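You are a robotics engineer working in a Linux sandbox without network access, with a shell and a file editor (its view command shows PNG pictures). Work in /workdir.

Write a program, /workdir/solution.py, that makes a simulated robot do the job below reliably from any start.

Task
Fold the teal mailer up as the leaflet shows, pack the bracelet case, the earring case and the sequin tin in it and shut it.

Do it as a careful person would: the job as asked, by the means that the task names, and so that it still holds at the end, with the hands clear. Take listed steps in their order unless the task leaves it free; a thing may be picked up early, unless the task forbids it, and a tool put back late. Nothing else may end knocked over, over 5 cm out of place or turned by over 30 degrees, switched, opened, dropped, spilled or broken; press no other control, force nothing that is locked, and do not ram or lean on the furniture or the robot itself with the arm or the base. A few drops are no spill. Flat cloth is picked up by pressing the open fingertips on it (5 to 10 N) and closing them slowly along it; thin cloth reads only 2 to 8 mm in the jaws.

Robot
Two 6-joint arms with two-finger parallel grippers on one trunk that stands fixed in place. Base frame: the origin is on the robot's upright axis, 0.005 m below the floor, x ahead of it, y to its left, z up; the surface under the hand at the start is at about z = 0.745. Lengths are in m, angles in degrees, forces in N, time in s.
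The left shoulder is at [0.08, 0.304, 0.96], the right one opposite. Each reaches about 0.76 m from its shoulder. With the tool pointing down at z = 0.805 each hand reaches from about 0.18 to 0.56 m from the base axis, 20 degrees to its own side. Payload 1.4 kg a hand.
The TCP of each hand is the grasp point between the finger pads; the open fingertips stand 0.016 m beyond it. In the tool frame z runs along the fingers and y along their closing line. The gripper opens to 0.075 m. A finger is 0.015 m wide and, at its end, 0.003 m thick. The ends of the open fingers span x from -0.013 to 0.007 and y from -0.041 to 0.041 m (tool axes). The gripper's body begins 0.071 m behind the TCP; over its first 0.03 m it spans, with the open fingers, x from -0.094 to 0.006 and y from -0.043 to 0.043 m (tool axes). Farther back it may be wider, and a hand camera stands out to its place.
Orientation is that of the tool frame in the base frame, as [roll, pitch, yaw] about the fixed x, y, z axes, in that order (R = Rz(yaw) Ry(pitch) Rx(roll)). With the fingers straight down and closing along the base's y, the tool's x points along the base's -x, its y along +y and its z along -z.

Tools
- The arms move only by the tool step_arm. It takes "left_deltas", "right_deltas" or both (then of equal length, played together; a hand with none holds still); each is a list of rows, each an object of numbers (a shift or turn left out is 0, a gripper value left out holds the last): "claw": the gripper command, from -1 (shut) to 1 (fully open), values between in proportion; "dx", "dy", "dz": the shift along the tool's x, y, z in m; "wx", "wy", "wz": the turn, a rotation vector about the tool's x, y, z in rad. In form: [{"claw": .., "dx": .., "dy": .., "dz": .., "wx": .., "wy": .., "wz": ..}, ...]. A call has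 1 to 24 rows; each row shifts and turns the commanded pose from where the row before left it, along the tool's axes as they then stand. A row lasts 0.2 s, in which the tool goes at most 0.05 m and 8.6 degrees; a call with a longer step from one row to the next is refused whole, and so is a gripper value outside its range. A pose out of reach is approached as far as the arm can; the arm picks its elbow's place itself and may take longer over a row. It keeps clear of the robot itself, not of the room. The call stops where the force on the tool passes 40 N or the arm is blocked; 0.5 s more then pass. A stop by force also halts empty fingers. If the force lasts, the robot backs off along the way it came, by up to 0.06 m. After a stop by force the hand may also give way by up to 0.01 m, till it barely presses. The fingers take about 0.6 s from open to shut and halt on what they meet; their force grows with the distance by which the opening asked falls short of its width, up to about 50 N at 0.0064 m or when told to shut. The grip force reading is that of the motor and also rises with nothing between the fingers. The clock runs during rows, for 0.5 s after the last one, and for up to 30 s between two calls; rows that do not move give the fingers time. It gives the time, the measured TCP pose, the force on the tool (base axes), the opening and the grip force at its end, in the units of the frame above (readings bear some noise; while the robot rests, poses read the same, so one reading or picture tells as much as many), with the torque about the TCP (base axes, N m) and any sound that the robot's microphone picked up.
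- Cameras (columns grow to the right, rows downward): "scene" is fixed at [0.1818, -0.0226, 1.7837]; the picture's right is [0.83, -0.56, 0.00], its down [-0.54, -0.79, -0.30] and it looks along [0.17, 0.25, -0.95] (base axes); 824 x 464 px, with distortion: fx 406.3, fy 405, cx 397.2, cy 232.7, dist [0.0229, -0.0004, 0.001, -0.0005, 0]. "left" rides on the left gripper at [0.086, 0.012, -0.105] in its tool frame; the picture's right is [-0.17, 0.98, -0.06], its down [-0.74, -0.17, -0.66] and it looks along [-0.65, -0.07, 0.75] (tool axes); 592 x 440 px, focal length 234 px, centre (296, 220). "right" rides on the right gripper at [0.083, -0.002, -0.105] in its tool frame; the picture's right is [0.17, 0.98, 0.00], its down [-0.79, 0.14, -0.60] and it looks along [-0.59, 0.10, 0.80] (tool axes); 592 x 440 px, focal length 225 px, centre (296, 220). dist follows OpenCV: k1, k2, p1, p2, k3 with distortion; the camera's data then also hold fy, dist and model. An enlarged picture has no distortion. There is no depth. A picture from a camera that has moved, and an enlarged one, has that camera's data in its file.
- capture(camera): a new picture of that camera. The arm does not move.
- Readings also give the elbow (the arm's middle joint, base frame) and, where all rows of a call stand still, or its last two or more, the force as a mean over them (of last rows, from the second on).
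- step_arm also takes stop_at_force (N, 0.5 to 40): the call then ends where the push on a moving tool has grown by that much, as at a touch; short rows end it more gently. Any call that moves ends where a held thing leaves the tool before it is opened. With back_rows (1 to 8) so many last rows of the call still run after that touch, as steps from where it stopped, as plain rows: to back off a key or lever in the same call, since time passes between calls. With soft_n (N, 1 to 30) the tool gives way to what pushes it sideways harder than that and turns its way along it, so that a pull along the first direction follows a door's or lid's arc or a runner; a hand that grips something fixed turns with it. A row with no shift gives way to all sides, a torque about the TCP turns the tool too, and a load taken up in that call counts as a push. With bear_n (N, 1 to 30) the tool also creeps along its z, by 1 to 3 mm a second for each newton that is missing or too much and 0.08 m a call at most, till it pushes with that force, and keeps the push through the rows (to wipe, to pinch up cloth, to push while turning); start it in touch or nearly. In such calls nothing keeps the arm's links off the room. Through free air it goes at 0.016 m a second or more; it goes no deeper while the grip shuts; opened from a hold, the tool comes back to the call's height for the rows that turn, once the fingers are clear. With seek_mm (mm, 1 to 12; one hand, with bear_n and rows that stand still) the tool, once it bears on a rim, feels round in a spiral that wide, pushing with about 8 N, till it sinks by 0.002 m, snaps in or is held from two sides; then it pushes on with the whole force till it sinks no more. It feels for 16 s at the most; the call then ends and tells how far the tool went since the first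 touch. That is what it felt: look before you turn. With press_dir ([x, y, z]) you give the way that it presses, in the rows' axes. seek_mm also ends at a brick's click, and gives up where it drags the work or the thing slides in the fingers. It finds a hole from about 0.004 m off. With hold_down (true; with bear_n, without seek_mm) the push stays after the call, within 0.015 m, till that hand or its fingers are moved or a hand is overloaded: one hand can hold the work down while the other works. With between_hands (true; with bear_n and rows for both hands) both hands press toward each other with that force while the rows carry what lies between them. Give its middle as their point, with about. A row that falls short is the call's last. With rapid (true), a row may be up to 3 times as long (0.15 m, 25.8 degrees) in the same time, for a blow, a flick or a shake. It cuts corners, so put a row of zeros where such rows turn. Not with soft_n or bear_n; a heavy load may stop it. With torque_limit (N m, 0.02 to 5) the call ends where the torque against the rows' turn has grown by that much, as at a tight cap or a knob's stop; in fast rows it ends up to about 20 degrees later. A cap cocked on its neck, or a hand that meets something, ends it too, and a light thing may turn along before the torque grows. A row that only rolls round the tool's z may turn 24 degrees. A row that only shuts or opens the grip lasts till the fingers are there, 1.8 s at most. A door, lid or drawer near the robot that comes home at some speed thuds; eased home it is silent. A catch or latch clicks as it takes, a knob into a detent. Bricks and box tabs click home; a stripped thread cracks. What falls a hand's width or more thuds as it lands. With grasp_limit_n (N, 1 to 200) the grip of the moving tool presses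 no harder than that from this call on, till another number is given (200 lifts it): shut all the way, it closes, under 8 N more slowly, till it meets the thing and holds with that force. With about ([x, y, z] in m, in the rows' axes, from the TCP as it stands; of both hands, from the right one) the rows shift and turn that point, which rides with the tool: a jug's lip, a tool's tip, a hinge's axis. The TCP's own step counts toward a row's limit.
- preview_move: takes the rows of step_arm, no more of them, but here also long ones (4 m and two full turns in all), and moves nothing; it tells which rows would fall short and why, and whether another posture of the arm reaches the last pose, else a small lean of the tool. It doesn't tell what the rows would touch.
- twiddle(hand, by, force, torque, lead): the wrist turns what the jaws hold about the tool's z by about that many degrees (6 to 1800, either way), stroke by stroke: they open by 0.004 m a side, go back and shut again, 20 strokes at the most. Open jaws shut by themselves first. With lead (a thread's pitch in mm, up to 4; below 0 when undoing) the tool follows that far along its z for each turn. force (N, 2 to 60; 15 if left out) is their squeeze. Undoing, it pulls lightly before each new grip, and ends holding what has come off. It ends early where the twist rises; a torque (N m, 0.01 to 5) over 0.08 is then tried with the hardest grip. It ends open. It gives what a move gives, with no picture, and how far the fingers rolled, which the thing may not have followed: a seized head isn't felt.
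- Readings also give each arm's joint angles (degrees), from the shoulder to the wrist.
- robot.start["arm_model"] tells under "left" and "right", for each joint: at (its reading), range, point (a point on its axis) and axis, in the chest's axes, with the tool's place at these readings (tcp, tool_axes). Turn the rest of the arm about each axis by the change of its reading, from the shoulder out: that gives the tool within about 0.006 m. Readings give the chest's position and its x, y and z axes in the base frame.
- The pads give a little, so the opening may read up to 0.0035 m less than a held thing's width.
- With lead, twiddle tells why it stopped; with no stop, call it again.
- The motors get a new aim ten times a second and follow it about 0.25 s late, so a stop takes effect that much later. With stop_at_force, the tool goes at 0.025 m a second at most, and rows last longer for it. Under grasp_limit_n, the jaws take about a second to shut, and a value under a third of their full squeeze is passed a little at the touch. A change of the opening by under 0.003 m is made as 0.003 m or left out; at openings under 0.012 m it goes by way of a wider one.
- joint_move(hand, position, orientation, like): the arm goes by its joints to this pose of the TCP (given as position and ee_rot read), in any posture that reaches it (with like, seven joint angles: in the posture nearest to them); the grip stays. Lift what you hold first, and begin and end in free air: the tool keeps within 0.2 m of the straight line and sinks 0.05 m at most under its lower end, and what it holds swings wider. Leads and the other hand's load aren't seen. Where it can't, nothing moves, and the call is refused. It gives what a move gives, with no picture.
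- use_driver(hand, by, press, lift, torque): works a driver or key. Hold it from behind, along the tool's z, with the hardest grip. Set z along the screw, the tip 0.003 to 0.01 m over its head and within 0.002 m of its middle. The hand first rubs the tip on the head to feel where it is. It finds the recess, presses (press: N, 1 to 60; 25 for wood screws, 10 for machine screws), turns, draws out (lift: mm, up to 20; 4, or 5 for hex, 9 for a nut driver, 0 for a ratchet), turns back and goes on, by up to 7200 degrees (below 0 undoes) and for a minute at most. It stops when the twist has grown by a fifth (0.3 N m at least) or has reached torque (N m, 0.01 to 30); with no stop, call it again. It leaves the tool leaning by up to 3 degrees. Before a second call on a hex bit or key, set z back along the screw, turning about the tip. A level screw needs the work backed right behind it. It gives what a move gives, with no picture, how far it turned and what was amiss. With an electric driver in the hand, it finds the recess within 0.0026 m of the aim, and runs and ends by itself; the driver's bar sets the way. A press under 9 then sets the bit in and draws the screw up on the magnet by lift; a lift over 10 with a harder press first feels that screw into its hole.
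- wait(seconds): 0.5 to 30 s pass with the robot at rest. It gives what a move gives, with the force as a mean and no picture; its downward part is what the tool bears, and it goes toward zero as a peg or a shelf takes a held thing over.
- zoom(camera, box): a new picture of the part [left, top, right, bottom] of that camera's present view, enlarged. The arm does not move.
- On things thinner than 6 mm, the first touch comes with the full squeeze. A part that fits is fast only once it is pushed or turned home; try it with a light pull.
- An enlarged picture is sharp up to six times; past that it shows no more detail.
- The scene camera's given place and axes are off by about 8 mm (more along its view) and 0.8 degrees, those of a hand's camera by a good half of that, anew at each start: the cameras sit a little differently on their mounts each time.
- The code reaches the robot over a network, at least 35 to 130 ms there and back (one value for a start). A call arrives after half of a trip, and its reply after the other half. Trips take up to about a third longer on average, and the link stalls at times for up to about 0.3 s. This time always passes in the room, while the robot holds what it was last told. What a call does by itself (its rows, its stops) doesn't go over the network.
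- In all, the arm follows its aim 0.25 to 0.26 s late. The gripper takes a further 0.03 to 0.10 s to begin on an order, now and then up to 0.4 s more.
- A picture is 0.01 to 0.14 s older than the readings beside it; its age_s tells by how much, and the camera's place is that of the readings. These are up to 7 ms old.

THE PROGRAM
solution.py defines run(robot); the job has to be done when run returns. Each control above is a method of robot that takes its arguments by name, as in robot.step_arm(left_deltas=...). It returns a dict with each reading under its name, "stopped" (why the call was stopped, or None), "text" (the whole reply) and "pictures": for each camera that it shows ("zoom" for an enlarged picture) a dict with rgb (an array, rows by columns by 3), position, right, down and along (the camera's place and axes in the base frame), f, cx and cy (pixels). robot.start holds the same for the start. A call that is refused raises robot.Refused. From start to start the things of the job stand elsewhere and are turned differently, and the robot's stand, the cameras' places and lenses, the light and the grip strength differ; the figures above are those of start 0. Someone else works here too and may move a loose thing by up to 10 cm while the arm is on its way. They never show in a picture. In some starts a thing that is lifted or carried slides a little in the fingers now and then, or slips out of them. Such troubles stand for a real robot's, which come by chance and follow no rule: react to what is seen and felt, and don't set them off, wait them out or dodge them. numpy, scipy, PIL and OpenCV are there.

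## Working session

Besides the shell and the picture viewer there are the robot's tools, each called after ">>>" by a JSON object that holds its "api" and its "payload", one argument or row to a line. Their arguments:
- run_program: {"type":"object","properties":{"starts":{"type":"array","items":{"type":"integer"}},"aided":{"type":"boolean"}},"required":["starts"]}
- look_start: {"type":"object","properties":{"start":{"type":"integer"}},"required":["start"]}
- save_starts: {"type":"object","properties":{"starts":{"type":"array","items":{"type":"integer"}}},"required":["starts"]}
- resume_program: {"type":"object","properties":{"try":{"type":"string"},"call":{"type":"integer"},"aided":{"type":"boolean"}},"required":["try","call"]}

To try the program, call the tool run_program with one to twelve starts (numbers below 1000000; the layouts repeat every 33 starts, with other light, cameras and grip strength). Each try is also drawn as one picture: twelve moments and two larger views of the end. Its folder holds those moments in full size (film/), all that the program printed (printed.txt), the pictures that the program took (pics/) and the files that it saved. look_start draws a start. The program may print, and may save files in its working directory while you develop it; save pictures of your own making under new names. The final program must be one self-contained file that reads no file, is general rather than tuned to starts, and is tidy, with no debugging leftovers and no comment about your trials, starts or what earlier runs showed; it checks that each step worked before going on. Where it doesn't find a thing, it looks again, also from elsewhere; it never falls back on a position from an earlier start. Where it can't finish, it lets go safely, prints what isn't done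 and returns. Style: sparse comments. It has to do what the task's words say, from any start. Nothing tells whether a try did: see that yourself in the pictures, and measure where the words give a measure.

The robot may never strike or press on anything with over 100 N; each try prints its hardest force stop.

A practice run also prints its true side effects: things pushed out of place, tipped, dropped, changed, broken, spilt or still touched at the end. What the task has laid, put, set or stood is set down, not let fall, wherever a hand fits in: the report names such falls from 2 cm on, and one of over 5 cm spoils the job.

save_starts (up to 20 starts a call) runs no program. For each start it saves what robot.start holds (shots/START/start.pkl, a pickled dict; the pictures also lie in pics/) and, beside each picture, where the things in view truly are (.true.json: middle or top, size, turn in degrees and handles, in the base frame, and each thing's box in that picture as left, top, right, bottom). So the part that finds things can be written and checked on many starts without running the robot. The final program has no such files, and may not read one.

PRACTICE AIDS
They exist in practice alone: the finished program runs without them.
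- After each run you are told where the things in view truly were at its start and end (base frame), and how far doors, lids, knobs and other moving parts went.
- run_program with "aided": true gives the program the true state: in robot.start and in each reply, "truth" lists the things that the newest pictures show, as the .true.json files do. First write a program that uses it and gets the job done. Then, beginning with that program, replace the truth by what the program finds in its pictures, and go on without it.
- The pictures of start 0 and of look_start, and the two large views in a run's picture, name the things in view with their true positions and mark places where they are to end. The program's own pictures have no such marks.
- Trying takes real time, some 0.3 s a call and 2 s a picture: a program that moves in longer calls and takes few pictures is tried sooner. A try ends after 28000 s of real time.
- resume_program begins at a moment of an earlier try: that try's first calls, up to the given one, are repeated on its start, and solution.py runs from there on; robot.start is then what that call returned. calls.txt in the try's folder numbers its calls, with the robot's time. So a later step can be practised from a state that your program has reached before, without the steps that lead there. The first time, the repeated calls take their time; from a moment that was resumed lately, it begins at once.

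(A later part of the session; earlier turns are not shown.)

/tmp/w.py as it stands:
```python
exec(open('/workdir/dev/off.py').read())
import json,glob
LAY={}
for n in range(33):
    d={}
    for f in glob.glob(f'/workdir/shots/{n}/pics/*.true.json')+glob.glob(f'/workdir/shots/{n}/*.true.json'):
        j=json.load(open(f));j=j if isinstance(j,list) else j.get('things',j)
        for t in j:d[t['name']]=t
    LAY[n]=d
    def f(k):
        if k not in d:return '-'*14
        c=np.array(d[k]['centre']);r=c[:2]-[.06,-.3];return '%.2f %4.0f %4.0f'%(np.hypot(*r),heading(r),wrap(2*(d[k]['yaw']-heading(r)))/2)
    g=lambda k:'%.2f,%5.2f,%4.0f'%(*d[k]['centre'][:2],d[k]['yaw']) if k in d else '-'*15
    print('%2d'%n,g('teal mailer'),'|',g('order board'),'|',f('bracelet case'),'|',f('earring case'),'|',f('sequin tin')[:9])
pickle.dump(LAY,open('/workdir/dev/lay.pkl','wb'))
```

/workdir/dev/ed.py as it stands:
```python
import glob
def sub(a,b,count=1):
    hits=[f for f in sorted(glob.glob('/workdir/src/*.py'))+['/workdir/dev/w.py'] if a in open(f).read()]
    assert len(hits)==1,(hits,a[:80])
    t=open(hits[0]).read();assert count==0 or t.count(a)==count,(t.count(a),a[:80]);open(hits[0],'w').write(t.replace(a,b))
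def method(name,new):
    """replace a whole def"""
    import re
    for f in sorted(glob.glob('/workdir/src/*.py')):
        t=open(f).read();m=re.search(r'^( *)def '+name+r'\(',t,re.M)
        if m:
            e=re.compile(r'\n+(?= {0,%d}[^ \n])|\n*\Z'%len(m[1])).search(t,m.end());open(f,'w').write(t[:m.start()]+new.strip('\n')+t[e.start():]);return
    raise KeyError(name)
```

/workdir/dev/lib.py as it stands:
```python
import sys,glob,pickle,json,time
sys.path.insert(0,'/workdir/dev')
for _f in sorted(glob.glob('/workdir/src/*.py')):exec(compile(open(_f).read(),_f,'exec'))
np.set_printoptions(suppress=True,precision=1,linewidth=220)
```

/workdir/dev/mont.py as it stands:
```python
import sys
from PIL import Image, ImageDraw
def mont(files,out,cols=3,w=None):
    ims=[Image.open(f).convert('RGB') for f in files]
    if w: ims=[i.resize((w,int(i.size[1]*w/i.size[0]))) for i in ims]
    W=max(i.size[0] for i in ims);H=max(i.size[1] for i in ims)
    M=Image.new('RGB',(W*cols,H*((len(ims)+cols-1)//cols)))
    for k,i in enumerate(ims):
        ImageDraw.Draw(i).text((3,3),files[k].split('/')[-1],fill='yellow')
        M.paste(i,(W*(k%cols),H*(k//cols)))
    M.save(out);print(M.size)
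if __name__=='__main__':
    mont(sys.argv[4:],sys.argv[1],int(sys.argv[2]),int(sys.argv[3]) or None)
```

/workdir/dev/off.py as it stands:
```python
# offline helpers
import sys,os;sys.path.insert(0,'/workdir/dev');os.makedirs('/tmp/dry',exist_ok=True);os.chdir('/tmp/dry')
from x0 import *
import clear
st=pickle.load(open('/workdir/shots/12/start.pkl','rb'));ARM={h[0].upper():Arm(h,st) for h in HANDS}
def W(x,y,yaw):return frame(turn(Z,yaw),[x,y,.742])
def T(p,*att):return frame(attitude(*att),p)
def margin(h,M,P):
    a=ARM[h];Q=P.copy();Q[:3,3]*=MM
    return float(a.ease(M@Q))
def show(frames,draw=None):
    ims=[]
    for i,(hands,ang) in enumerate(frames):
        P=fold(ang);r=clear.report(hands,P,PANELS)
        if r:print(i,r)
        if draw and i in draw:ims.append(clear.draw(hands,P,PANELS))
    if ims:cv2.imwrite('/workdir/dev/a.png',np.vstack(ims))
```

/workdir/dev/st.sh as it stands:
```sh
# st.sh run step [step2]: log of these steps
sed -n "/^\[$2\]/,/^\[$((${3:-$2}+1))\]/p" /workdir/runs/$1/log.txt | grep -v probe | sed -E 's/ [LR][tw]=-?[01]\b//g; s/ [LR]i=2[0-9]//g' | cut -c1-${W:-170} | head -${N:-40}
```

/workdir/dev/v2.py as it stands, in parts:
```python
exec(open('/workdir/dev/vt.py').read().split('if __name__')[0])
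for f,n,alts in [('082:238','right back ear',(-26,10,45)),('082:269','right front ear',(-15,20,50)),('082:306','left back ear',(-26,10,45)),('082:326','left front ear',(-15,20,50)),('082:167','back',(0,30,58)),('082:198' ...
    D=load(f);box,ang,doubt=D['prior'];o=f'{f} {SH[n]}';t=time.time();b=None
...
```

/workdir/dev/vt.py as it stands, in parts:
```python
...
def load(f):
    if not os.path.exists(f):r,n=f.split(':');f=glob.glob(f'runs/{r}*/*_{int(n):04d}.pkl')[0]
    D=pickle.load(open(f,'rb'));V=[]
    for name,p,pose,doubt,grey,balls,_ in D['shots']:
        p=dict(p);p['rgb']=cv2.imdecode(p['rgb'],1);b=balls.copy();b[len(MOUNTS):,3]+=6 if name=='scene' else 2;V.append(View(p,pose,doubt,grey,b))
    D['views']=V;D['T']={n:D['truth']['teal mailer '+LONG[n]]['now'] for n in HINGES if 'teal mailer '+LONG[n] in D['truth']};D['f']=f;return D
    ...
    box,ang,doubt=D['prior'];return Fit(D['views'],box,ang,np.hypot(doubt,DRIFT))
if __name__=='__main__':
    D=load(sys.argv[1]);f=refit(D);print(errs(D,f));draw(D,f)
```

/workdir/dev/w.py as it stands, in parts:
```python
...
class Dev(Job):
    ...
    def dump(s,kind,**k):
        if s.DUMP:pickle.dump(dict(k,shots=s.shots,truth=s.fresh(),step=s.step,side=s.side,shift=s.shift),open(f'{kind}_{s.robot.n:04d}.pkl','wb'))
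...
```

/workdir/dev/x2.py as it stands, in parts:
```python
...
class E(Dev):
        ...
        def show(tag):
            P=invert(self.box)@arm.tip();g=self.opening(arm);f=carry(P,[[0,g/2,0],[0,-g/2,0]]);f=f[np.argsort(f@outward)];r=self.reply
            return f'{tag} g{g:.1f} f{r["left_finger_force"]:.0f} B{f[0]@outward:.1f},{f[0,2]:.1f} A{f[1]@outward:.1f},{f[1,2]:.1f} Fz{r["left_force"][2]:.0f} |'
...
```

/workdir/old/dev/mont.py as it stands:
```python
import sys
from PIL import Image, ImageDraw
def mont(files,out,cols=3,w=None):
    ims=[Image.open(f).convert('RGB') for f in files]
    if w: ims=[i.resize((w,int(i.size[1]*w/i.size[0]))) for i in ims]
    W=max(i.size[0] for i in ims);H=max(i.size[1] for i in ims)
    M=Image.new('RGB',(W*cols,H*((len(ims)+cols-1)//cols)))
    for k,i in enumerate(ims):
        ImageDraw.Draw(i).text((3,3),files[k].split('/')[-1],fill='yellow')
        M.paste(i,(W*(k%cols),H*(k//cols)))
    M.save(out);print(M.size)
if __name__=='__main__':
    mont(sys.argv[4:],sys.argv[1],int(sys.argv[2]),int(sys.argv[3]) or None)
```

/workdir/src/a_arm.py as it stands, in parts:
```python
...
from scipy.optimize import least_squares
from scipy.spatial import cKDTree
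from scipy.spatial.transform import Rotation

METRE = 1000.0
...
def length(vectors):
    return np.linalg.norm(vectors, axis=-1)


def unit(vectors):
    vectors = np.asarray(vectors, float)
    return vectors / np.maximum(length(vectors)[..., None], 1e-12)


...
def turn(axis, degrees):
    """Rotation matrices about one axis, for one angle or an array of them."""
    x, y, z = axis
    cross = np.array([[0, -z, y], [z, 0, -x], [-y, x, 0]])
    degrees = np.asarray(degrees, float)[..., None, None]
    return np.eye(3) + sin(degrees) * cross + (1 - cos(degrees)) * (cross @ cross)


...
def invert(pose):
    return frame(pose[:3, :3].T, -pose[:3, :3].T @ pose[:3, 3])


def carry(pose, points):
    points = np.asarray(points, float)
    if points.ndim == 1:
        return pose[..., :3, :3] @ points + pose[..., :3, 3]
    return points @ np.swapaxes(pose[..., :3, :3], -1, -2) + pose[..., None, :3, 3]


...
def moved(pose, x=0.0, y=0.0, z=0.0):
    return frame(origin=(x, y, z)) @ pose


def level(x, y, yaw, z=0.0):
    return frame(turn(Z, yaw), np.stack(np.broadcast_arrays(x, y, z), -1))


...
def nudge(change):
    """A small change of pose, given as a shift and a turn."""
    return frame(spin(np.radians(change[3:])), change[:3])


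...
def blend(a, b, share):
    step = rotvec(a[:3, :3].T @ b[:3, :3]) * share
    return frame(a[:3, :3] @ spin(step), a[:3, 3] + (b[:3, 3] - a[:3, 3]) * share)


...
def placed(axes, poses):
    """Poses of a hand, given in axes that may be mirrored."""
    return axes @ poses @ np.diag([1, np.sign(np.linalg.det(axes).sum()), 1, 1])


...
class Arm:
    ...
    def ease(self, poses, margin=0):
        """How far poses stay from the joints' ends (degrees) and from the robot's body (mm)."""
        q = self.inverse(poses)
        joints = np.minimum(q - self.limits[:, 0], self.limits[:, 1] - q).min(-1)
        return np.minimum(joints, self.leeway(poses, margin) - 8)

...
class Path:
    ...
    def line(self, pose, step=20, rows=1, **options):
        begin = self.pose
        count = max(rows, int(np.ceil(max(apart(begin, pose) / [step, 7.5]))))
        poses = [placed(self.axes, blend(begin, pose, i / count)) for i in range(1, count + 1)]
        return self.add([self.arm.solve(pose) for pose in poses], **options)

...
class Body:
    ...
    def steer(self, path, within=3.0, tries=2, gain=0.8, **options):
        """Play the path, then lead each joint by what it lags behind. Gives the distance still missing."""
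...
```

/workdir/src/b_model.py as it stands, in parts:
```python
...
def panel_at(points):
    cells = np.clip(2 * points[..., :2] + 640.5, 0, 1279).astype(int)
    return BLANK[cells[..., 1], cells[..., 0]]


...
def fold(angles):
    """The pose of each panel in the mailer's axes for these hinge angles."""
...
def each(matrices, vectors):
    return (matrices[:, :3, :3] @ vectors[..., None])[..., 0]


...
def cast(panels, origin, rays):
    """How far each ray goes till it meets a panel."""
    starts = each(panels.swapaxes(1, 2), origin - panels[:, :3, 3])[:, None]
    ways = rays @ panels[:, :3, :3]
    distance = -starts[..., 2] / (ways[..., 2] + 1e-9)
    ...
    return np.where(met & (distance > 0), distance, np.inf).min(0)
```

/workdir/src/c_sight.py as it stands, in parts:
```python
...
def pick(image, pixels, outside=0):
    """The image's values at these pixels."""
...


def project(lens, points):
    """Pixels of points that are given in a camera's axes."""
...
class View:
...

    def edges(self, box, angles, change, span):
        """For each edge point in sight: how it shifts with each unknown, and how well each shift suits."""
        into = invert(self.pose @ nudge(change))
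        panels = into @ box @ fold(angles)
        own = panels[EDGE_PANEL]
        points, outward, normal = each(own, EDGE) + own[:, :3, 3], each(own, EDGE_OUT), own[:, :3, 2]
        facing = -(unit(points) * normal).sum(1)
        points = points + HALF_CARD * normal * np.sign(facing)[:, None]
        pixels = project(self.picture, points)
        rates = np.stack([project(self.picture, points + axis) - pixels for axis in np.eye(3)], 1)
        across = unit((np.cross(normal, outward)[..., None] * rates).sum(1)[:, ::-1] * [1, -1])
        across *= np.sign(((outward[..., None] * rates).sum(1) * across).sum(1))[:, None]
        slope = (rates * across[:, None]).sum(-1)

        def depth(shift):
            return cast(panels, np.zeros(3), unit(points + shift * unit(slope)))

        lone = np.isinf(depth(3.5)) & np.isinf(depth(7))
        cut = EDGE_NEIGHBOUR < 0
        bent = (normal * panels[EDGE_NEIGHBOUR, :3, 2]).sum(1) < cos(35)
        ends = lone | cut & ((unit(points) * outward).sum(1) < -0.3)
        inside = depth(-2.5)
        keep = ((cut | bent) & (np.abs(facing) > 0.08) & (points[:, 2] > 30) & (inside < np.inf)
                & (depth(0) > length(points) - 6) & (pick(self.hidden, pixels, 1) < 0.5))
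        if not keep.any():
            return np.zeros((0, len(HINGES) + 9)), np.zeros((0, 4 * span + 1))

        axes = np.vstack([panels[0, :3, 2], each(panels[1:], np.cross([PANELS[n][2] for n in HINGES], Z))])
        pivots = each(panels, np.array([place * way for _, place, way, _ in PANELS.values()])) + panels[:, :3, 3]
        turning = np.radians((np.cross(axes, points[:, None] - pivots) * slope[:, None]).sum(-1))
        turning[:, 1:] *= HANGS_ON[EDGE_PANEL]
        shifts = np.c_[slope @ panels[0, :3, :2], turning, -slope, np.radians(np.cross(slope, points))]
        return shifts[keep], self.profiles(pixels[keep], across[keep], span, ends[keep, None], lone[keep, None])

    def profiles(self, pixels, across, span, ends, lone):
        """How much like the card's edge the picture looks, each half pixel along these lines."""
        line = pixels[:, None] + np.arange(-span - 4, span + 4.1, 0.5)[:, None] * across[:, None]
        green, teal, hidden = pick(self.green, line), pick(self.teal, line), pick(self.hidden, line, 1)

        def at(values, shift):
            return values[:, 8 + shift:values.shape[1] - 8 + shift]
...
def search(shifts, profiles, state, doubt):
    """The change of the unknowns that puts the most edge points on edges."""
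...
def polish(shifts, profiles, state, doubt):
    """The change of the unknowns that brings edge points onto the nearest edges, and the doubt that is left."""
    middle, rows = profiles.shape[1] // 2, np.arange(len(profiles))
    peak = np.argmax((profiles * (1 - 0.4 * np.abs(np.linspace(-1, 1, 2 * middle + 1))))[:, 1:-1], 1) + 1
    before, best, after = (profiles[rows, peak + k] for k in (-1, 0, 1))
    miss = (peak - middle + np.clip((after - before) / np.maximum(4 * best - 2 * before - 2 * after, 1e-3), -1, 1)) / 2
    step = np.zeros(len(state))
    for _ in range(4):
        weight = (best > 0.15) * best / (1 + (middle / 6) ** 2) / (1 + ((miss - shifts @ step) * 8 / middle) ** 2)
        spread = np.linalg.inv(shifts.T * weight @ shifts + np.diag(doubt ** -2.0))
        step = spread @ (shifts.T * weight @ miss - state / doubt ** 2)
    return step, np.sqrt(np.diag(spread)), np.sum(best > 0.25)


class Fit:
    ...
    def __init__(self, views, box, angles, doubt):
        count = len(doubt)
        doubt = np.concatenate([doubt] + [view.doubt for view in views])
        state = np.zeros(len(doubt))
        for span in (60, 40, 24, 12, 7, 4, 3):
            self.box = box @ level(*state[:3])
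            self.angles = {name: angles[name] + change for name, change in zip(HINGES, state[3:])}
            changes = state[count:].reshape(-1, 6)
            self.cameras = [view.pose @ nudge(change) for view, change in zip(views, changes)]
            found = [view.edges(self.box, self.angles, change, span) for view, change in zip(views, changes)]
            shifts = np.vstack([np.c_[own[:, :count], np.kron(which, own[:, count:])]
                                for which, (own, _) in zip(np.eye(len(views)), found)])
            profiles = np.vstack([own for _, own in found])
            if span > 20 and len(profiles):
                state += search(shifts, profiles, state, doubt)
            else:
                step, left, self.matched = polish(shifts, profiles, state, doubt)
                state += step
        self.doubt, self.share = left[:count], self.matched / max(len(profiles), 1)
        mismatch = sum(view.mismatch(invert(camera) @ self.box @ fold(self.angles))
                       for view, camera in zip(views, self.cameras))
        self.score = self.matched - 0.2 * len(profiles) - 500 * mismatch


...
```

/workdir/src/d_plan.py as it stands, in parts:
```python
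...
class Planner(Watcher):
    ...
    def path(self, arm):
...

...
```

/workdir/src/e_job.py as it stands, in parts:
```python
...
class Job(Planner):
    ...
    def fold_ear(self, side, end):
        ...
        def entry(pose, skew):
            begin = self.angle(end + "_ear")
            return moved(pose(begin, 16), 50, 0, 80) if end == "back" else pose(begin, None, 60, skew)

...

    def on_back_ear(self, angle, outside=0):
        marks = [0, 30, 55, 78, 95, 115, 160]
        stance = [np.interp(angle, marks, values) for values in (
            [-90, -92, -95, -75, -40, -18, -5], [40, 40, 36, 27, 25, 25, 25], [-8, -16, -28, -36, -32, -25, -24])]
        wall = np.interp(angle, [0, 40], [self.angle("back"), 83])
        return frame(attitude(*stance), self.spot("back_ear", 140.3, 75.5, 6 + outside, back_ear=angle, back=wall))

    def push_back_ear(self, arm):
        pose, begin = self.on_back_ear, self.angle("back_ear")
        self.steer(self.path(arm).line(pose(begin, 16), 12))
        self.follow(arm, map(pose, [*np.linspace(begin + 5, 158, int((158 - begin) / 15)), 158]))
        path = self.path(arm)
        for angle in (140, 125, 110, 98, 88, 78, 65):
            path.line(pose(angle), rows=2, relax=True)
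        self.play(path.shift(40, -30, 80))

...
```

>>> {"api": "resume_program", "payload": {
  "try": "100_start0",
  "call": 317,
  "aided": true
}}

```text
start 0: the program ran to its end; ended at 699 s after 56 calls; force stops 0; side effects: none; picture: runs/102_start0/film.png
truly, at the start (base frame, m): teal mailer middle [0.313, 0.252, 0.746], turned -47.0 degrees; bracelet case middle [0.46, -0.031, 0.762], turned 32.0 degrees; teal mailer inside top [0.316, 0.255, 0.748], turned -47.0 degrees; earring case middle [0.335, -0.006, 0.762], turned -83.0 degrees; sequin tin middle [0.271, -0.007, 0.762], turned 52.0 degrees; teal mailer left back ear middle [0.296, 0.404, 0.746], turned to 0.0 degrees (shut 90.0, open 0.0); teal mailer back wall middle [0.381, 0.316, 0.746], turned to -0.0 degrees (shut 90.0, open 0.0); teal mailer left lid wing middle [0.373, 0.459, 0.746], turned to 0.0 degrees (shut 90.0, open 0.0); teal mailer lid middle [0.448, 0.378, 0.746], turned to -0.0 degrees (shut 90.0, open 0.0); teal mailer left outer wall middle [0.224, 0.347, 0.746], turned to 0.0 degrees (shut 90.0, open 0.0); teal mailer left wall top middle [0.2, 0.372, 0.746], turned to 0.0 degrees (shut 90.0, open 0.0); order board middle [0.38, -0.026, 0.749], turned -93.0 degrees; teal mailer left inner wall middle [0.177, 0.397, 0.746], turned to 0.0 degrees (shut 90.0, open 0.0); teal mailer tuck flap middle [0.512, 0.438, 0.746], turned to -0.0 degrees (shut 90.0, open 0.0); teal mailer right front ear middle [0.33, 0.1, 0.746], turned to -0.0 degrees (shut 90.0, open 0.0); teal mailer right back ear middle [0.464, 0.225, 0.746], turned to 0.0 degrees (shut 90.0, open 0.0)
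truly, at the end (base frame, m): teal mailer middle [0.356, 0.258, 0.749], turned -63.0 degrees; bracelet case middle [0.46, -0.031, 0.762], turned 32.0 degrees; teal mailer inside top [0.359, 0.26, 0.751], turned -63.0 degrees; earring case middle [0.335, -0.006, 0.762], turned -83.0 degrees; sequin tin middle [0.271, -0.007, 0.762], turned 52.0 degrees; teal mailer left inner wall middle [0.267, 0.432, 0.768], turned to 25.9 degrees (shut 90.0, open 0.0); teal mailer left lid wing middle [0.459, 0.433, 0.808], turned to 0.1 degrees (shut 90.0, open 0.0); teal mailer left wall top middle [0.281, 0.405, 0.754], turned to 1.0 degrees (shut 90.0, open 0.0); teal mailer left back ear middle [0.381, 0.407, 0.764], turned to -11.4 degrees (shut 90.0, open 0.0); teal mailer left outer wall middle [0.297, 0.374, 0.753], turned to -0.1 degrees (shut 90.0, open 0.0); teal mailer left front ear middle [0.238, 0.333, 0.782], turned to -17.1 degrees (shut 90.0, open 0.0); teal mailer lid middle [0.508, 0.334, 0.805], turned to -10.8 degrees (shut 90.0, open 0.0); teal mailer back wall middle [0.435, 0.298, 0.766], turned to 32.3 degrees (shut 90.0, open 0.0); teal mailer tuck flap middle [0.577, 0.368, 0.845], turned to 19.0 degrees (shut 90.0, open 0.0); order board middle [0.38, -0.026, 0.749], turned -93.0 degrees; teal mailer front wall middle [0.3, 0.229, 0.78], turned to 88.0 degrees (shut 90.0, open 0.0)
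truly, parts that move: teal mailer left back ear turns from 90 (shut) to 0 (open) degrees: 0 at the start, -72 to 0.2 on the way, -11.4 at the end; teal mailer back wall turns from 90 (shut) to 0 (open) degrees: -0 at the start, -0 to 159.3 on the way, 32.3 at the end; teal mailer left lid wing turns from 90 (shut) to 0 (open) degrees: 0 at the start, 0 to 0.1 on the way, 0.1 at the end; teal mailer lid turns from 90 (shut) to 0 (open) degrees: -0 at the start, -30.4 to 12.9 on the way, -10.8 at the end; teal mailer left outer wall turns from 90 (shut) to 0 (open) degrees: 0 at the start, -2 to 1.8 on the way, -0.1 at the end; teal mailer left wall top turns from 90 (shut) to 0 (open) degrees: 0 at the start, -0.2 to 1.2 on the way, 1 at the end; teal mailer left inner wall turns from 90 (shut) to 0 (open) degrees: 0 at the start, 0 to 26.2 on the way, 25.9 at the end; teal mailer tuck flap turns from 90 (shut) to 0 (open) degrees: -0 at the start, -0 to 40 on the way, 19 at the end
```

```bash
cd /workdir && N=28 bash dev/st.sh 102_start0 10 | sed -E 's/ (F|Li|Rbe|Rfe|Lfe|T)=-?[0-9]+//g; s/push_back_ear l//'
```

```text
[10] turn the left back ear in #317 t=0 real=0
  station 897>6 L379,267,-69
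  #321 347,260,746 y-71 B=81 L=-11 Lbe=-32 |357,0.61 e0,0,0 Lt-4
  #329 379,261,746 y-70 B=81 L=-11 Lbe=-31 |336,0.64 e-0,-1,-0 Lt-4
  station 2 l 70,0
  #335 379,261,746 y-70 Lbe=-31 |717,0.69 e-1,-1,-1 Ri+4
    ~338  [131 125  20] lag [ 8 19 13] g3 379,260,761 y-70 t9 B=25 Lbe=-50 Ro=9
    ~340  [132 114  13] lag [ 6 10  6] g3 379,259,764 y-71 t10 B=15 Lbe=-52 Lo=-2 Ro=10
    ~342  [136  91  11] lag [0 5 1] g3 379,260,761 y-71 t9 B=12 Lbe=-42 Lo=-2 Ro=9
    ~344  [137  75   9] lag [-3 -2 -3] g3 379,260,758 y-70 t7 Lbe=-33 Lo=-2 Ro=7
    ~346  [138  76   6] lag [ 1  0 -7] g3 372,260,756 y-68 t6 Lbe=-34 Ro=6
    ~348  [133  76  10] lag [ 4 -1 -6] g3 364,260,755 y-65 t5 B=32 Lbe=-31 Lo=2 Ro=5
    ~350  [126  73  15] lag [ 4  1 -2] g3 359,259,753 y-64 t4 B=32 Lbe=-25 Lo=2 Ro=4
    ~352  [106  45  13] lag [ -8 -19  -5] g3 356,259,749 y-63 t2 B=32 Lbe=-12 Ro=2
    ~354  [95 39 13] lag [ -9 -16  -6] g3 356,259,749 y-63 t2 B=32 Lbe=-11 Ro=2
    ~356  [88 48 18] lag [-2 -3 -1] g3 356,259,749 y-63 t2 B=32 Lbe=-11 Ro=2
    ~358  [77 52 21] lag [0 2 1] g3 356,259,749 y-63 t2 B=32 Lbe=-11 Ro=2
    ~360  [64 52 17] lag [ 0 -1 -2] g3 356,259,749 y-63 t2 B=32 Lbe=-11 Ro=2
    ~362  [51 60 18] lag [-1  1  0] g3 356,259,749 y-63 t2 B=32 Lbe=-11 Ro=2
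    ~364  [43 66 16] lag [ 0 -2 -1] g3 356,259,749 y-63 t2 B=32 L=-11 Lbe=-11 Ro=2
    ~366  [42 71 18] lag [-1  3  2] g3 356,259,749 y-63 t2 B=32 L=-11 Lbe=-11 Ro=2
    ~368  [153  35 100] lag [ 2 -1  1] g3 356,259,749 y-63 t2 Lbe=-11 Ro=2
  #373 356,258,749 y-63 t2 B=32 L=-11 Lbe=-11 Ro=2 |430,0.46 e-2,3,-0 B+43 Lo+7 Lt-4 Rfe+5 Ri+4
STOPPED at 10 turn the left back ear in
```

```bash
cd /workdir && cat > /tmp/t.py <<'EOF'
exec(open('/workdir/dev/lib.py').read())
import w
n,T,D=pickle.load(open('/workdir/runs/100_start1/ck10.pkl','rb'))
J=Job.__new__(Job);J.__dict__=D;J.side='right'
G=np.mgrid[-230:231:3,-125:300:3,:1].reshape(3,-1).T.astype(float);G=G[panel_at(G)>=0];PN=panel_at(G)
def dense(A):
    P=fold(A)[PN];return each(P,G)+P[:,:3,3]
def hand(p,gap):
    f=FINGER[:,:3]+gap/2*Y;return carry(p,np.vstack([f,f*[1,-1,1],PALM[:,:3]]))
def clr(p,gap,A):
    t=cKDTree(dense(A));d,i=t.query(hand(p,gap));d=d-RADII[HAND];k=d.argmin();return f'{d[k]:.0f}{NAMES[PN[i[k]]].split()[-1][0]}{k}'
for ear in(-13,-24,-34):
  A=J.angles|{'right back ear':ear,'back':80};J.angles=A
  for share in(0,.6,1):
    def pose(a,o=0):
        p=J.on_back_ear(a,o);p[:3,:3]=turn(Z,-share*min(a,0))@p[:3,:3];return p
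    e=pose(ear,16)
    for name,way in(('diag',[moved(e,50,0,80),e]),('along',[moved(e,50*cos(ear),-50*sin(ear),80),e])):
        o=[clr(blend(*way,s),3,A) for s in np.linspace(0,1,7)]+['|',clr(pose(ear),3,A)]
        B=level(400,230,-85,745)
        print(ear,share,name,*o,'ease L',J.left.ease(placed(B@np.diag([-1,1,1,1.]),np.array(way))).round(),'R',J.right.ease(level(430,150,-88,745)@np.array(way)).round())
EOF
cd /tmp && python3 /tmp/t.py
```

```text
-13 0 diag 43w0 40w2 28e0 15e0 8e0 7e1 3e3 | -9e2 ease L [ 5. 29.] R [36. 34.]
-13 0 along 44w0 41w1 31e0 19e0 12e0 9e1 3e3 | -9e2 ease L [ 2. 29.] R [29. 34.]
-13 0.6 diag 43w0 39w2 28e0 15e0 8e0 8e1 5e3 | -7e2 ease L [-10.  17.] R [19. 16.]
-13 0.6 along 44w0 41w1 31e0 19e0 12e0 10e1 5e3 | -7e2 ease L [-17.  17.] R [ 4. 16.]
-13 1 diag 43w0 39w2 28e0 15e0 8e0 8e1 7e3 | -6e2 ease L [-20.   9.] R [-8. -8.]
-13 1 along 44w0 41w2 31e0 19e0 12e0 10e1 7e3 | -6e2 ease L [-19.   9.] R [-8. -8.]
-24 0 diag 38w0 35w2 25e0 11e0 5e0 4e2 -1e3 | -11e2 ease L [ 5. 29.] R [31. 28.]
-24 0 along 44w0 40w2 31e0 18e0 12e0 7e2 -1e3 | -11e2 ease L [-2. 29.] R [14. 28.]
-24 0.6 diag 39w0 35w2 25e0 12e0 5e0 6e1 4e3 | -8e2 ease L [-20.   6.] R [-8. -8.]
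-24 0.6 along 44w0 41w2 31e0 18e0 12e0 9e1 4e3 | -8e2 ease L [-19.   6.] R [-8. -8.]
-24 1 diag 39w0 35w2 25e0 12e0 5e0 7e1 7e3 | -6e2 ease L [-24. -13.] R [-8. -8.]
-24 1 along 45w0 42w2 31e0 19e0 12e0 10e1 7e3 | -6e2 ease L [-24. -13.] R [-8. -8.]
-34 0 diag 34w0 31w2 23e0 9e0 2e9 1e2 -4e3 | -10e2 ease L [ 6. 29.] R [27. 23.]
-34 0 along 43w3 37w5 30e9 18e9 11e10 5e2 -4e3 | -10e2 ease L [-9. 29.] R [-8. 23.]
-34 0.6 diag 35w0 32w2 23e0 9e0 3e0 5e1 2e3 | -9e2 ease L [-22. -10.] R [-8. -8.]
-34 0.6 along 47w3 42w5 31e0 18e0 12e0 9e1 2e3 | -9e2 ease L [-21. -10.] R [-8. -8.]
-34 1 diag 35w1 31w2 24e0 9e0 2e0 6e1 7e3 | -6e2 ease L [-28. -17.] R [-8. -8.]
-34 1 along 48w2 44w5 31e0 19e0 12e0 11e1 7e3 | -6e2 ease L [-27. -17.] R [-8. -8.]
```

```bash
cd /workdir && python3 - <<'EOF'
t=open('/tmp/t.py').read()
t=t[:t.index('for ear in')]
open('/workdir/dev/clr.py','w').write(t)
open('/tmp/t.py','w').write(t+'''
for ear in(-13,-34):
  A=J.angles|{'right back ear':ear,'back':78};J.angles=A
  for o in(20,30):
    e=J.on_back_ear(ear,o)
    for d in((50,0,80),(45,12,80),(35,10,70)):
        way=[moved(e,*d),e]
        c=[clr(blend(*way,s),3,A) for s in np.linspace(0,1,7)]
        B=level(400,230,-85,745)
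        print(ear,o,d,e[:3,3],*c,'ease L',J.left.ease(placed(B@np.diag([-1,1,1,1.]),np.array(way))).round(),'R',J.right.ease(level(430,150,-88,745)@np.array(way)).round())
''')
EOF
cd /tmp && python3 /tmp/t.py
```

```text
-13 20 (50, 0, 80) [133.3  99.1   6.3] 42w0 39w2 28e0 16e0 11e0 9e2 4e3 ease L [ 4. 28.] R [33. 31.]
-13 20 (45, 12, 80) [133.3  99.1   6.3] 41w0 38w2 31e0 19e0 15e1 11e2 4e3 ease L [ 2. 28.] R [25. 31.]
-13 20 (35, 10, 70) [133.3  99.1   6.3] 35w1 32w2 23e0 16e0 13e1 10e2 4e3 ease L [ 7. 28.] R [26. 31.]
-13 30 (50, 0, 80) [131.  108.6   4.3] 43w0 40w2 31e0 22e0 19e1 18e2 12e3 ease L [ 2. 27.] R [27. 24.]
-13 30 (45, 12, 80) [131.  108.6   4.3] 44w0 41w2 36e0 27e0 23e1 20e2 12e3 ease L [-2. 27.] R [16. 24.]
-13 30 (35, 10, 70) [131.  108.6   4.3] 38w2 35w3 30e0 25e0 22e1 18e3 12e3 ease L [ 5. 27.] R [18. 24.]
-34 20 (50, 0, 80) [118.1 110.1   4. ] 33w1 29w2 22e9 8e9 4e1 2e2 -3e3 ease L [ 6. 29.] R [24. 19.]
-34 20 (45, 12, 80) [118.1 110.1   4. ] 35w1 31w3 24e9 12e9 7e10 4e2 -3e3 ease L [ 3. 29.] R [12. 19.]
-34 20 (35, 10, 70) [118.1 110.1   4. ] 28w3 25w3 16e9 9e9 6e10 4e2 -3e3 ease L [ 8. 29.] R [14. 19.]
-34 30 (50, 0, 80) [112.5 118.2   2.3] 33w1 29w3 22e9 13e9 10e10 10e11 5e3 ease L [ 5. 29.] R [17.  9.]
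-34 30 (45, 12, 80) [112.5 118.2   2.3] 35w3 30w5 24w18 18e9 14e10 12e11 5e3 ease L [ 1. 29.] R [-8.  9.]
-34 30 (35, 10, 70) [112.5 118.2   2.3] 27w5 24w5 19w18 15w18 13w18 11e12 5e3 ease L [ 7. 29.] R [-3.  9.]
```

```bash
cd /workdir && cat dev/clr.py > /tmp/t.py; cat >> /tmp/t.py <<'EOF'
for ear in(-13,-34,40):
  A=J.angles|{'right back ear':ear,'back':78};J.angles=A
  for o in((4,24,3),(8,28,3),(12,30,3)):
    e=moved(J.on_back_ear(ear),*o)
    for d in((35,0,80),):
        way=[moved(e,*d),e]
        c=[clr(blend(*way,s),3,A) for s in np.linspace(0,1,7)]
        B=level(400,230,-85,745)
        print(ear,o,d,e[:3,3],*c,'ease L',J.left.ease(placed(B@np.diag([-1,1,1,1.]),np.array(way))).round(),'R',J.right.ease(level(430,150,-88,745)@np.array(way)).round())
EOF
cd /tmp && python3 /tmp/t.py
```

```text
-13 (4, 24, 3) (35, 0, 80) [141.8 104.   13.4] 35w0 34w1 33w2 23e0 16e0 14e1 14e2 ease L [ 3. 24.] R [29. 29.]
-13 (8, 28, 3) (35, 0, 80) [145.8 108.   13.4] 40w0 39w1 38w2 28e0 21e0 19e1 19e2 ease L [ 1. 23.] R [26. 27.]
-13 (12, 30, 3) (35, 0, 80) [149.8 110.   13.4] 44w0 43w1 42e0 31e0 24e0 22e1 22e2 ease L [-2. 21.] R [25. 26.]
-34 (4, 24, 3) (35, 0, 80) [133.3 117.9  10.4] 34w0 34w2 32w3 21e0 12e0 10e1 9e2 ease L [ 1. 23.] R [17. 16.]
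-34 (8, 28, 3) (35, 0, 80) [137.3 121.9  10.4] 40w0 39w1 37e0 25e0 17e0 15e1 14e2 ease L [-2. 21.] R [13. 13.]
-34 (12, 30, 3) (35, 0, 80) [141.3 123.9  10.4] 44w0 44w1 40e0 29e0 20e0 18e1 18e2 ease L [-6. 20.] R [12. 12.]
40 (4, 24, 3) (35, 0, 80) [137.6  63.1  19.9] 42w0 40w1 37e0 27e0 21e0 19e1 14e3 ease L [34. 42.] R [57. 60.]
40 (8, 28, 3) (35, 0, 80) [141.6  67.1  19.9] 42w0 40w1 37w2 32e0 27e0 24e1 16o9 ease L [33. 42.] R [57. 59.]
40 (12, 30, 3) (35, 0, 80) [145.6  69.1  19.9] 44w0 42w0 40w2 36e0 31e0 28e1 17o9 ease L [32. 42.] R [57. 59.]
```

```bash
cd /workdir && cat > /tmp/e.py <<'EOF'
import sys;sys.path.insert(0,'dev')
from ed import *
sub('''            return moved(pose(begin, 16), 50, 0, 80) if end == "back" else pose(begin, None, 60, skew)''','''            return moved(pose(begin), 33, 28, 65) if end == "back" else pose(begin, None, 60, skew)''')
sub('''    def on_back_ear(self, angle, outside=0):''','''    def on_back_ear(self, angle):''')
sub('''140.3, 75.5, 6 + outside, back_ear''','''140.3, 75.5, 6, back_ear''')
sub('''self.steer(self.path(arm).line(pose(begin, 16), 12))''','''self.steer(self.path(arm).line(moved(pose(begin), 8, 28, 3), 12))''')
EOF
python3 /tmp/e.py; python3 dev/vt.py 100_start5:385; cp dev/a.png /tmp/a1.png; python3 dev/vt.py 100_start5:246;  python3 dev/mont.py dev/a.png 1 0 /tmp/a1.png dev/a.png; sed -n '/^\[7\]/,/^\[8\]/p' runs/100_start5/log.txt | tail -3 | cut -c1-200
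```

```text
664,0.66 
315,0.49 F86+22(1.3) Lfe-13+11(2.2) Rfe-13+11(1.5)
(1559, 1200)
  #215 489,152,737 y-58 B=82 F=24 L=-8 Lbe=-24 Li=22 T=18 |515,0.67 e-0,-1,-0
  #243 496,154,737 y-55 B=82 F=86 L=-8 Lbe=-24 Lfe=-13 Li=22 Lt=1 Rfe=-13 T=18 |547,0.65 e1,-1,-1 F+24 Lfe+10 Rfe+9
[8] turn the right back ear in #243 t=468 real=548
```

View /workdir/dev/a.png

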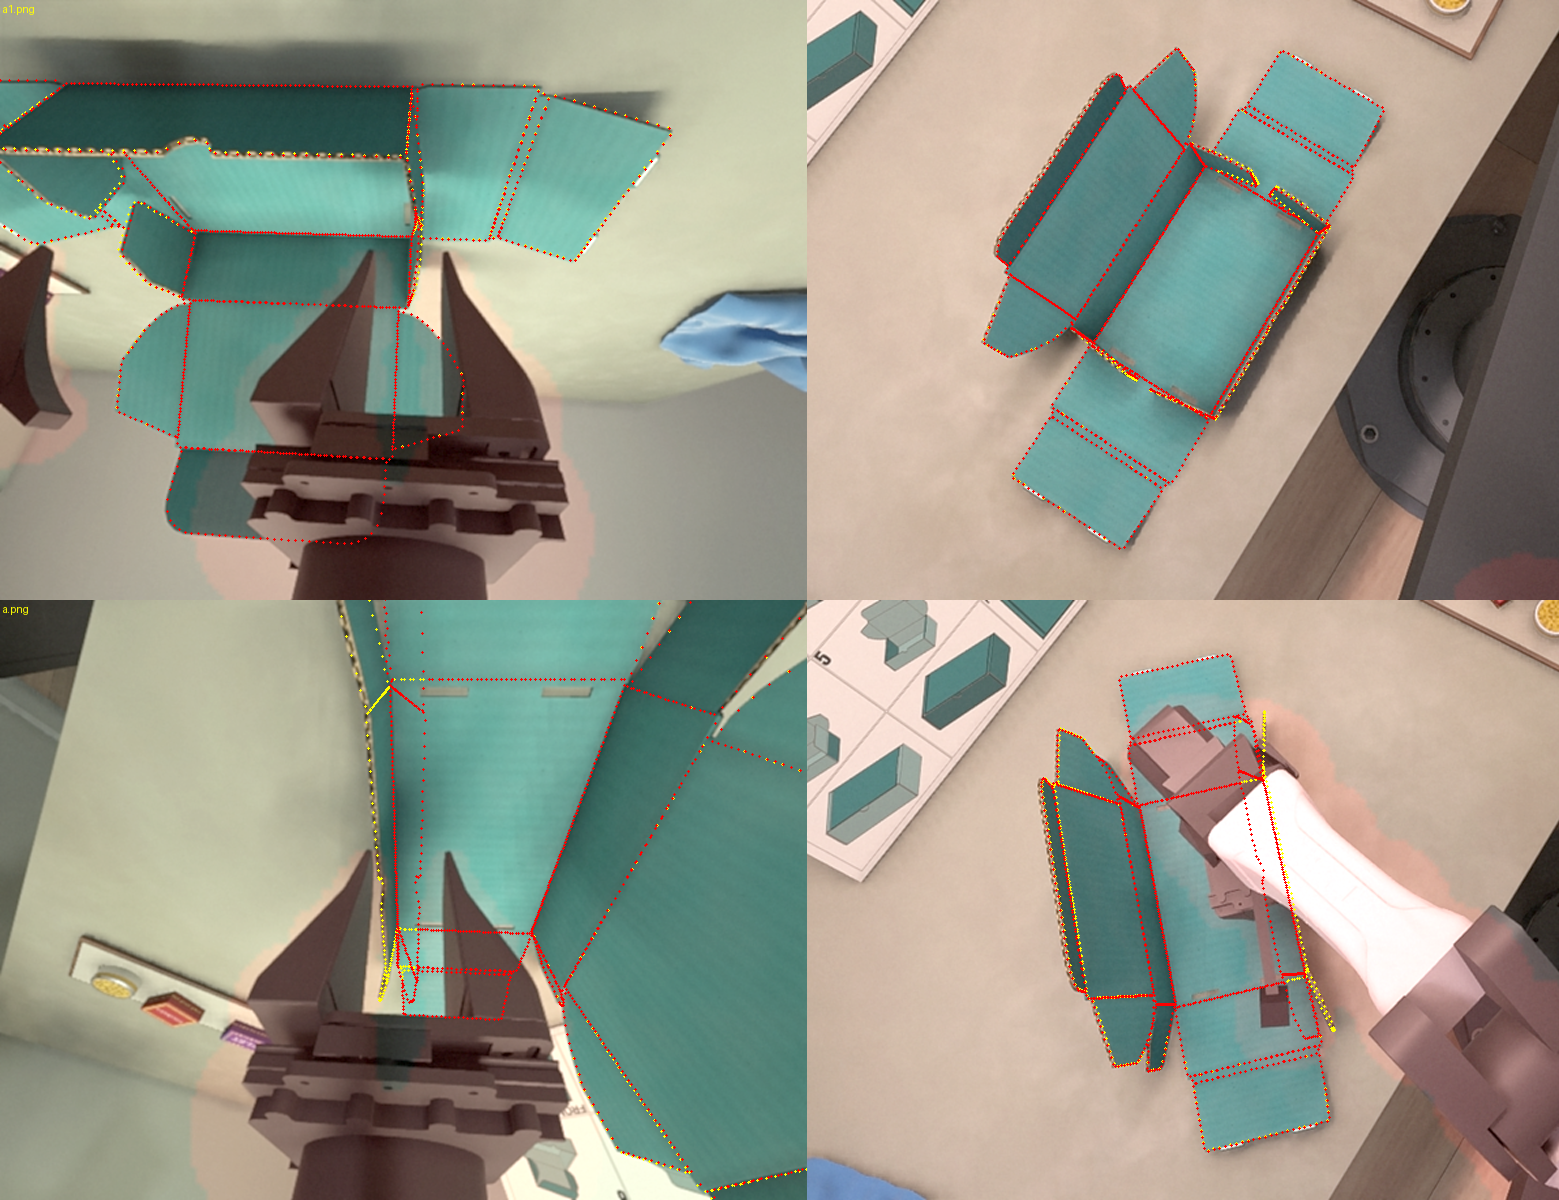

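```bash
cd /workdir && cp -r src old/src_102 && cat > /tmp/e.py <<'EOF'
import sys;sys.path.insert(0,'dev')
from ed import *
method('edges','''
    def edges(self, box, angles, change, span):
        """The edge points in sight.

        For each: how it shifts with each unknown, how well each shift suits, its panel, its share of the
        picture's edge there, and whether it is bound to show.
        """
        into = invert(self.pose @ nudge(change))
        panels = into @ box @ fold(angles)
        own = panels[EDGE_PANEL]
        points, outward, normal = each(own, EDGE) + own[:, :3, 3], each(own, EDGE_OUT), own[:, :3, 2]
        facing = -(unit(points) * normal).sum(1)
        face = normal * np.sign(facing)[:, None]
        cut = EDGE_NEIGHBOUR < 0
        bared = cut & ((unit(points) * outward).sum(1) < -0.3)
        points = points + HALF_CARD * face
        pixels = project(self.picture, points)
        rates = np.stack([project(self.picture, points + axis) - pixels for axis in np.eye(3)], 1)
        across = unit((np.cross(normal, outward)[..., None] * rates).sum(1)[:, ::-1] * [1, -1])
        across *= np.sign(((outward[..., None] * rates).sum(1) * across).sum(1))[:, None]
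        slope = (rates * across[:, None]).sum(-1)

        def depth(shift):
            return cast(panels, np.zeros(3), unit(points + shift * unit(slope)))

        lone = np.isinf(depth(3.5)) & np.isinf(depth(7))
        bent = (normal * panels[EDGE_NEIGHBOUR, :3, 2]).sum(1) < cos(35)
        keep = ((cut | bent) & (bared | (np.abs(facing) > 0.08)) & (points[:, 2] > 30) & (depth(-2.5) < np.inf)
                & (depth(0) > length(points) - 6) & (pick(self.hidden, pixels, 1) < 0.5))
        keep[0] |= not keep.any()

        axes = np.vstack([panels[0, :3, 2], each(panels[1:], np.cross([PANELS[n][2] for n in HINGES], Z))])
        pivots = each(panels, np.array([place * way for _, place, way, _ in PANELS.values()])) + panels[:, :3, 3]
        turning = np.radians((np.cross(axes, points[:, None] - pivots) * slope[:, None]).sum(-1))
        turning[:, 1:] *= HANGS_ON[EDGE_PANEL]
        shifts = np.c_[slope @ panels[0, :3, :2], turning, -slope, np.radians(np.cross(slope, points))]
        pixels, ends = pixels[keep], (lone | bared)[keep]
        shares = 1 / np.exp(-cdist(pixels, pixels, "sqeuclidean") / 32).sum(1)
        profiles = self.profiles(pixels, across[keep], span, ends[:, None], lone[keep, None])
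        self.kind = (lone + 2 * bared + 4 * cut)[keep]
        return shifts[keep], profiles, EDGE_PANEL[keep], shares, ends
''')
sub("from scipy.spatial import cKDTree\n","from scipy.spatial import cKDTree\nfrom scipy.spatial.distance import cdist\n")
sub("return step, np.sqrt(np.diag(spread)), np.sum(best > 0.25)","return step, np.sqrt(np.diag(spread)), best")
sub('''                                for which, (own, _) in zip(np.eye(len(views)), found)])
            profiles = np.vstack([own for _, own in found])
            if span > 20 and len(profiles):
                state += search(shifts, profiles, state, doubt)
            else:
                step, left, self.matched = polish(shifts, profiles, state, doubt)
                state += step
''','''                                for which, (own, *_) in zip(np.eye(len(views)), found)])
            _, profiles, panels, shares, ends = map(np.concatenate, zip(*found))
            if span > 20:
                state += search(shifts, profiles, state, doubt)
            else:
                step, left, match = polish(shifts, profiles, state, doubt)
                state += step
        self.matched = np.sum(match > 0.25)
        self.data = match, panels, shares, ends, np.concatenate([v.kind for v in views])
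''')
sub("        self.score = self.matched","        self.mismatch = mismatch\n        self.score = self.matched")
EOF
python3 /tmp/e.py; cat > dev/vs.py <<'EOF'
"""candidate fits for every saved look -> /tmp/cand*.pkl"""
exec(open('/workdir/dev/vt.py').read().split("if __name__")[0])
part=int(sys.argv[1]);out=[]
for d in sorted(glob.glob('runs/100_*/')+glob.glob('runs/08[4-9]*/')+glob.glob('runs/09[0-3]*/'))[part::2]:
    last={}
    for f in sorted(glob.glob(d+'look_*.pkl')):
        try:D=load(f)
        except Exception as e:print(f,e);continue
        box,ang,doubt=D['prior'];last|=D['T'];D.setdefault('unsure',())
        if not D['unsure'] and np.random.rand()>.25:continue
        if 'teal mailer' not in D['truth']:continue
        t=D['truth']['teal mailer'];B=D['shift']@level(*np.array(t['centre'][:2])*1e3,t['yaw'],0);B[2,3]=box[2,3]
        A=ang|last;dd=np.r_[8,8,3,np.full(len(HINGES),4.)];right=Fit(D['views'],B,A,dd)
        H=[h if h in HINGES else D['side']+' '+h.replace('_',' ') for h in D['unsure']] or list(np.random.choice(['front','back','lid','left front ear','right back ear','right wing','left outer'],1))
        R=[]
        for h in H:
            d2=dd.copy();d2[3+HINGES.index(h)]=10
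            R+=[(h,Fit(D['views'],right.box,right.angles|{h:a},d2)) for a in range(-15,111,25) if abs(a-A[h])>10]
        out.append((f,bool(D['unsure']),t['tilt'],A,right,R))
pickle.dump([(f,u,t,A,r.__dict__,[(h,x.__dict__) for h,x in R]) for f,u,t,A,r,R in out],open(f'/tmp/cand{part}.pkl','wb'));print(len(out))
EOF
time (python3 dev/vs.py 0 & python3 dev/vs.py 1; wait) 2>&1 | tail
```

```text
53
57
real	4m27.085s
user	8m46.021s
sys	0m2.890s
```

```bash
cd /workdir && cat > dev/vs2.py <<'EOF'
exec(open('/workdir/dev/lib.py').read())
C=sum([pickle.load(open(f'/tmp/cand{i}.pkl','rb')) for i in(0,1)],[]);C=[c for c in C if not c[2]]
print(len(C))
M,P,S,E,K=map(np.concatenate,zip(*[c[4]['data'] for c in C]))
for k in range(8):
    if (K==k).any():print('lone'*(k&1),'bared'*(k>>1&1),'cut'*(k>>2),int(S[K==k].sum()),[round(np.average(M[K==k]>t,weights=S[K==k]),2) for t in(.08,.15,.25,.4)])
def ev(name,sc,show=0):
    L=[]
    for f,u,t,A,r,R in C:
        for h,x in R:
            if abs(x['angles'][h]-A[h])>14 and abs(r['angles'][h]-A[h])<8:L.append((sc(r)-sc(x),u,f[5:].replace('_start',':').replace('/look_','#')[:-4],h,round(A[h]),round(x['angles'][h])))
    L.sort();m=np.array([l[0] for l in L]);u=np.array([l[1] for l in L])
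    print(name,'unsure',np.percentile(m[u],[0,1,5,20,50]),'other',np.percentile(m[~u],[0,1,5,20,50]))
    for l in L[:show]:print('    %.1f'%l[0],*l[1:])
ev('old',lambda f:f['score'])
for th,a,b,k in((.25,.5,.25,300),(.25,.6,.3,300),(.15,.6,.4,300),(.15,.7,.4,300),(.25,.6,.3,150),(.25,.6,.3,600)):
    def sc(f):
        m,p,s,e,_=f['data'];return (s*((m>th)-np.where(e,a,b))).sum()-k*f['mismatch']
    ev((th,a,b,k),sc,6*(th==.25 and a==.6 and k==300))
EOF
python3 dev/vs2.py
```

```text
89
   3574 [np.float64(0.89), np.float64(0.67), np.float64(0.2), np.float64(0.08)]
lone   2126 [np.float64(0.98), np.float64(0.96), np.float64(0.91), np.float64(0.33)]
  cut 2498 [np.float64(0.86), np.float64(0.68), np.float64(0.46), np.float64(0.19)]
lone  cut 9375 [np.float64(0.97), np.float64(0.96), np.float64(0.95), np.float64(0.71)]
 bared cut 1869 [np.float64(0.81), np.float64(0.77), np.float64(0.72), np.float64(0.61)]
lone bared cut 4183 [np.float64(0.98), np.float64(0.98), np.float64(0.97), np.float64(0.91)]
old unsure [-32.2 -18.3   7.9  12.1  71.3] other [  1.8   3.7   6.6  23.4 110.8]
(0.25, 0.5, 0.25, 300) unsure [ 1.7  1.9  3.3  5.2 29.2] other [ 0.4  1.8  3.2  9.7 49.9]
(0.25, 0.6, 0.3, 300) unsure [ 1.3  1.6  3.3  5.5 28.8] other [ 0.5  1.8  2.8  9.7 49.2]
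    0.5 False 100:5#0033 right back ear 0 25
    1.3 True 100:5#0419 left front ear 82 -14
    1.4 True 100:5#0472 left front ear 82 -14
    1.6 False 090:12#0492 right back ear 82 60
    1.8 False 090:12#0492 right back ear 82 -20
    1.9 False 090:12#0492 right back ear 82 10
(0.15, 0.6, 0.4, 300) unsure [ 1.5  1.5  2.7  4.7 31.8] other [-0.6  0.   3.4 11.7 49.9]
(0.15, 0.7, 0.4, 300) unsure [ 0.9  1.2  2.7  5.3 30.6] other [-0.7 -0.   3.3 11.1 50. ]
(0.25, 0.6, 0.3, 150) unsure [ 1.1  1.6  3.1  5.5 23.6] other [ 0.3  1.7  2.7  8.1 36.6]
(0.25, 0.6, 0.3, 600) unsure [ 1.6  1.8  3.4  5.8 38. ] other [ 0.9  1.   3.7 12.3 79.3]
```

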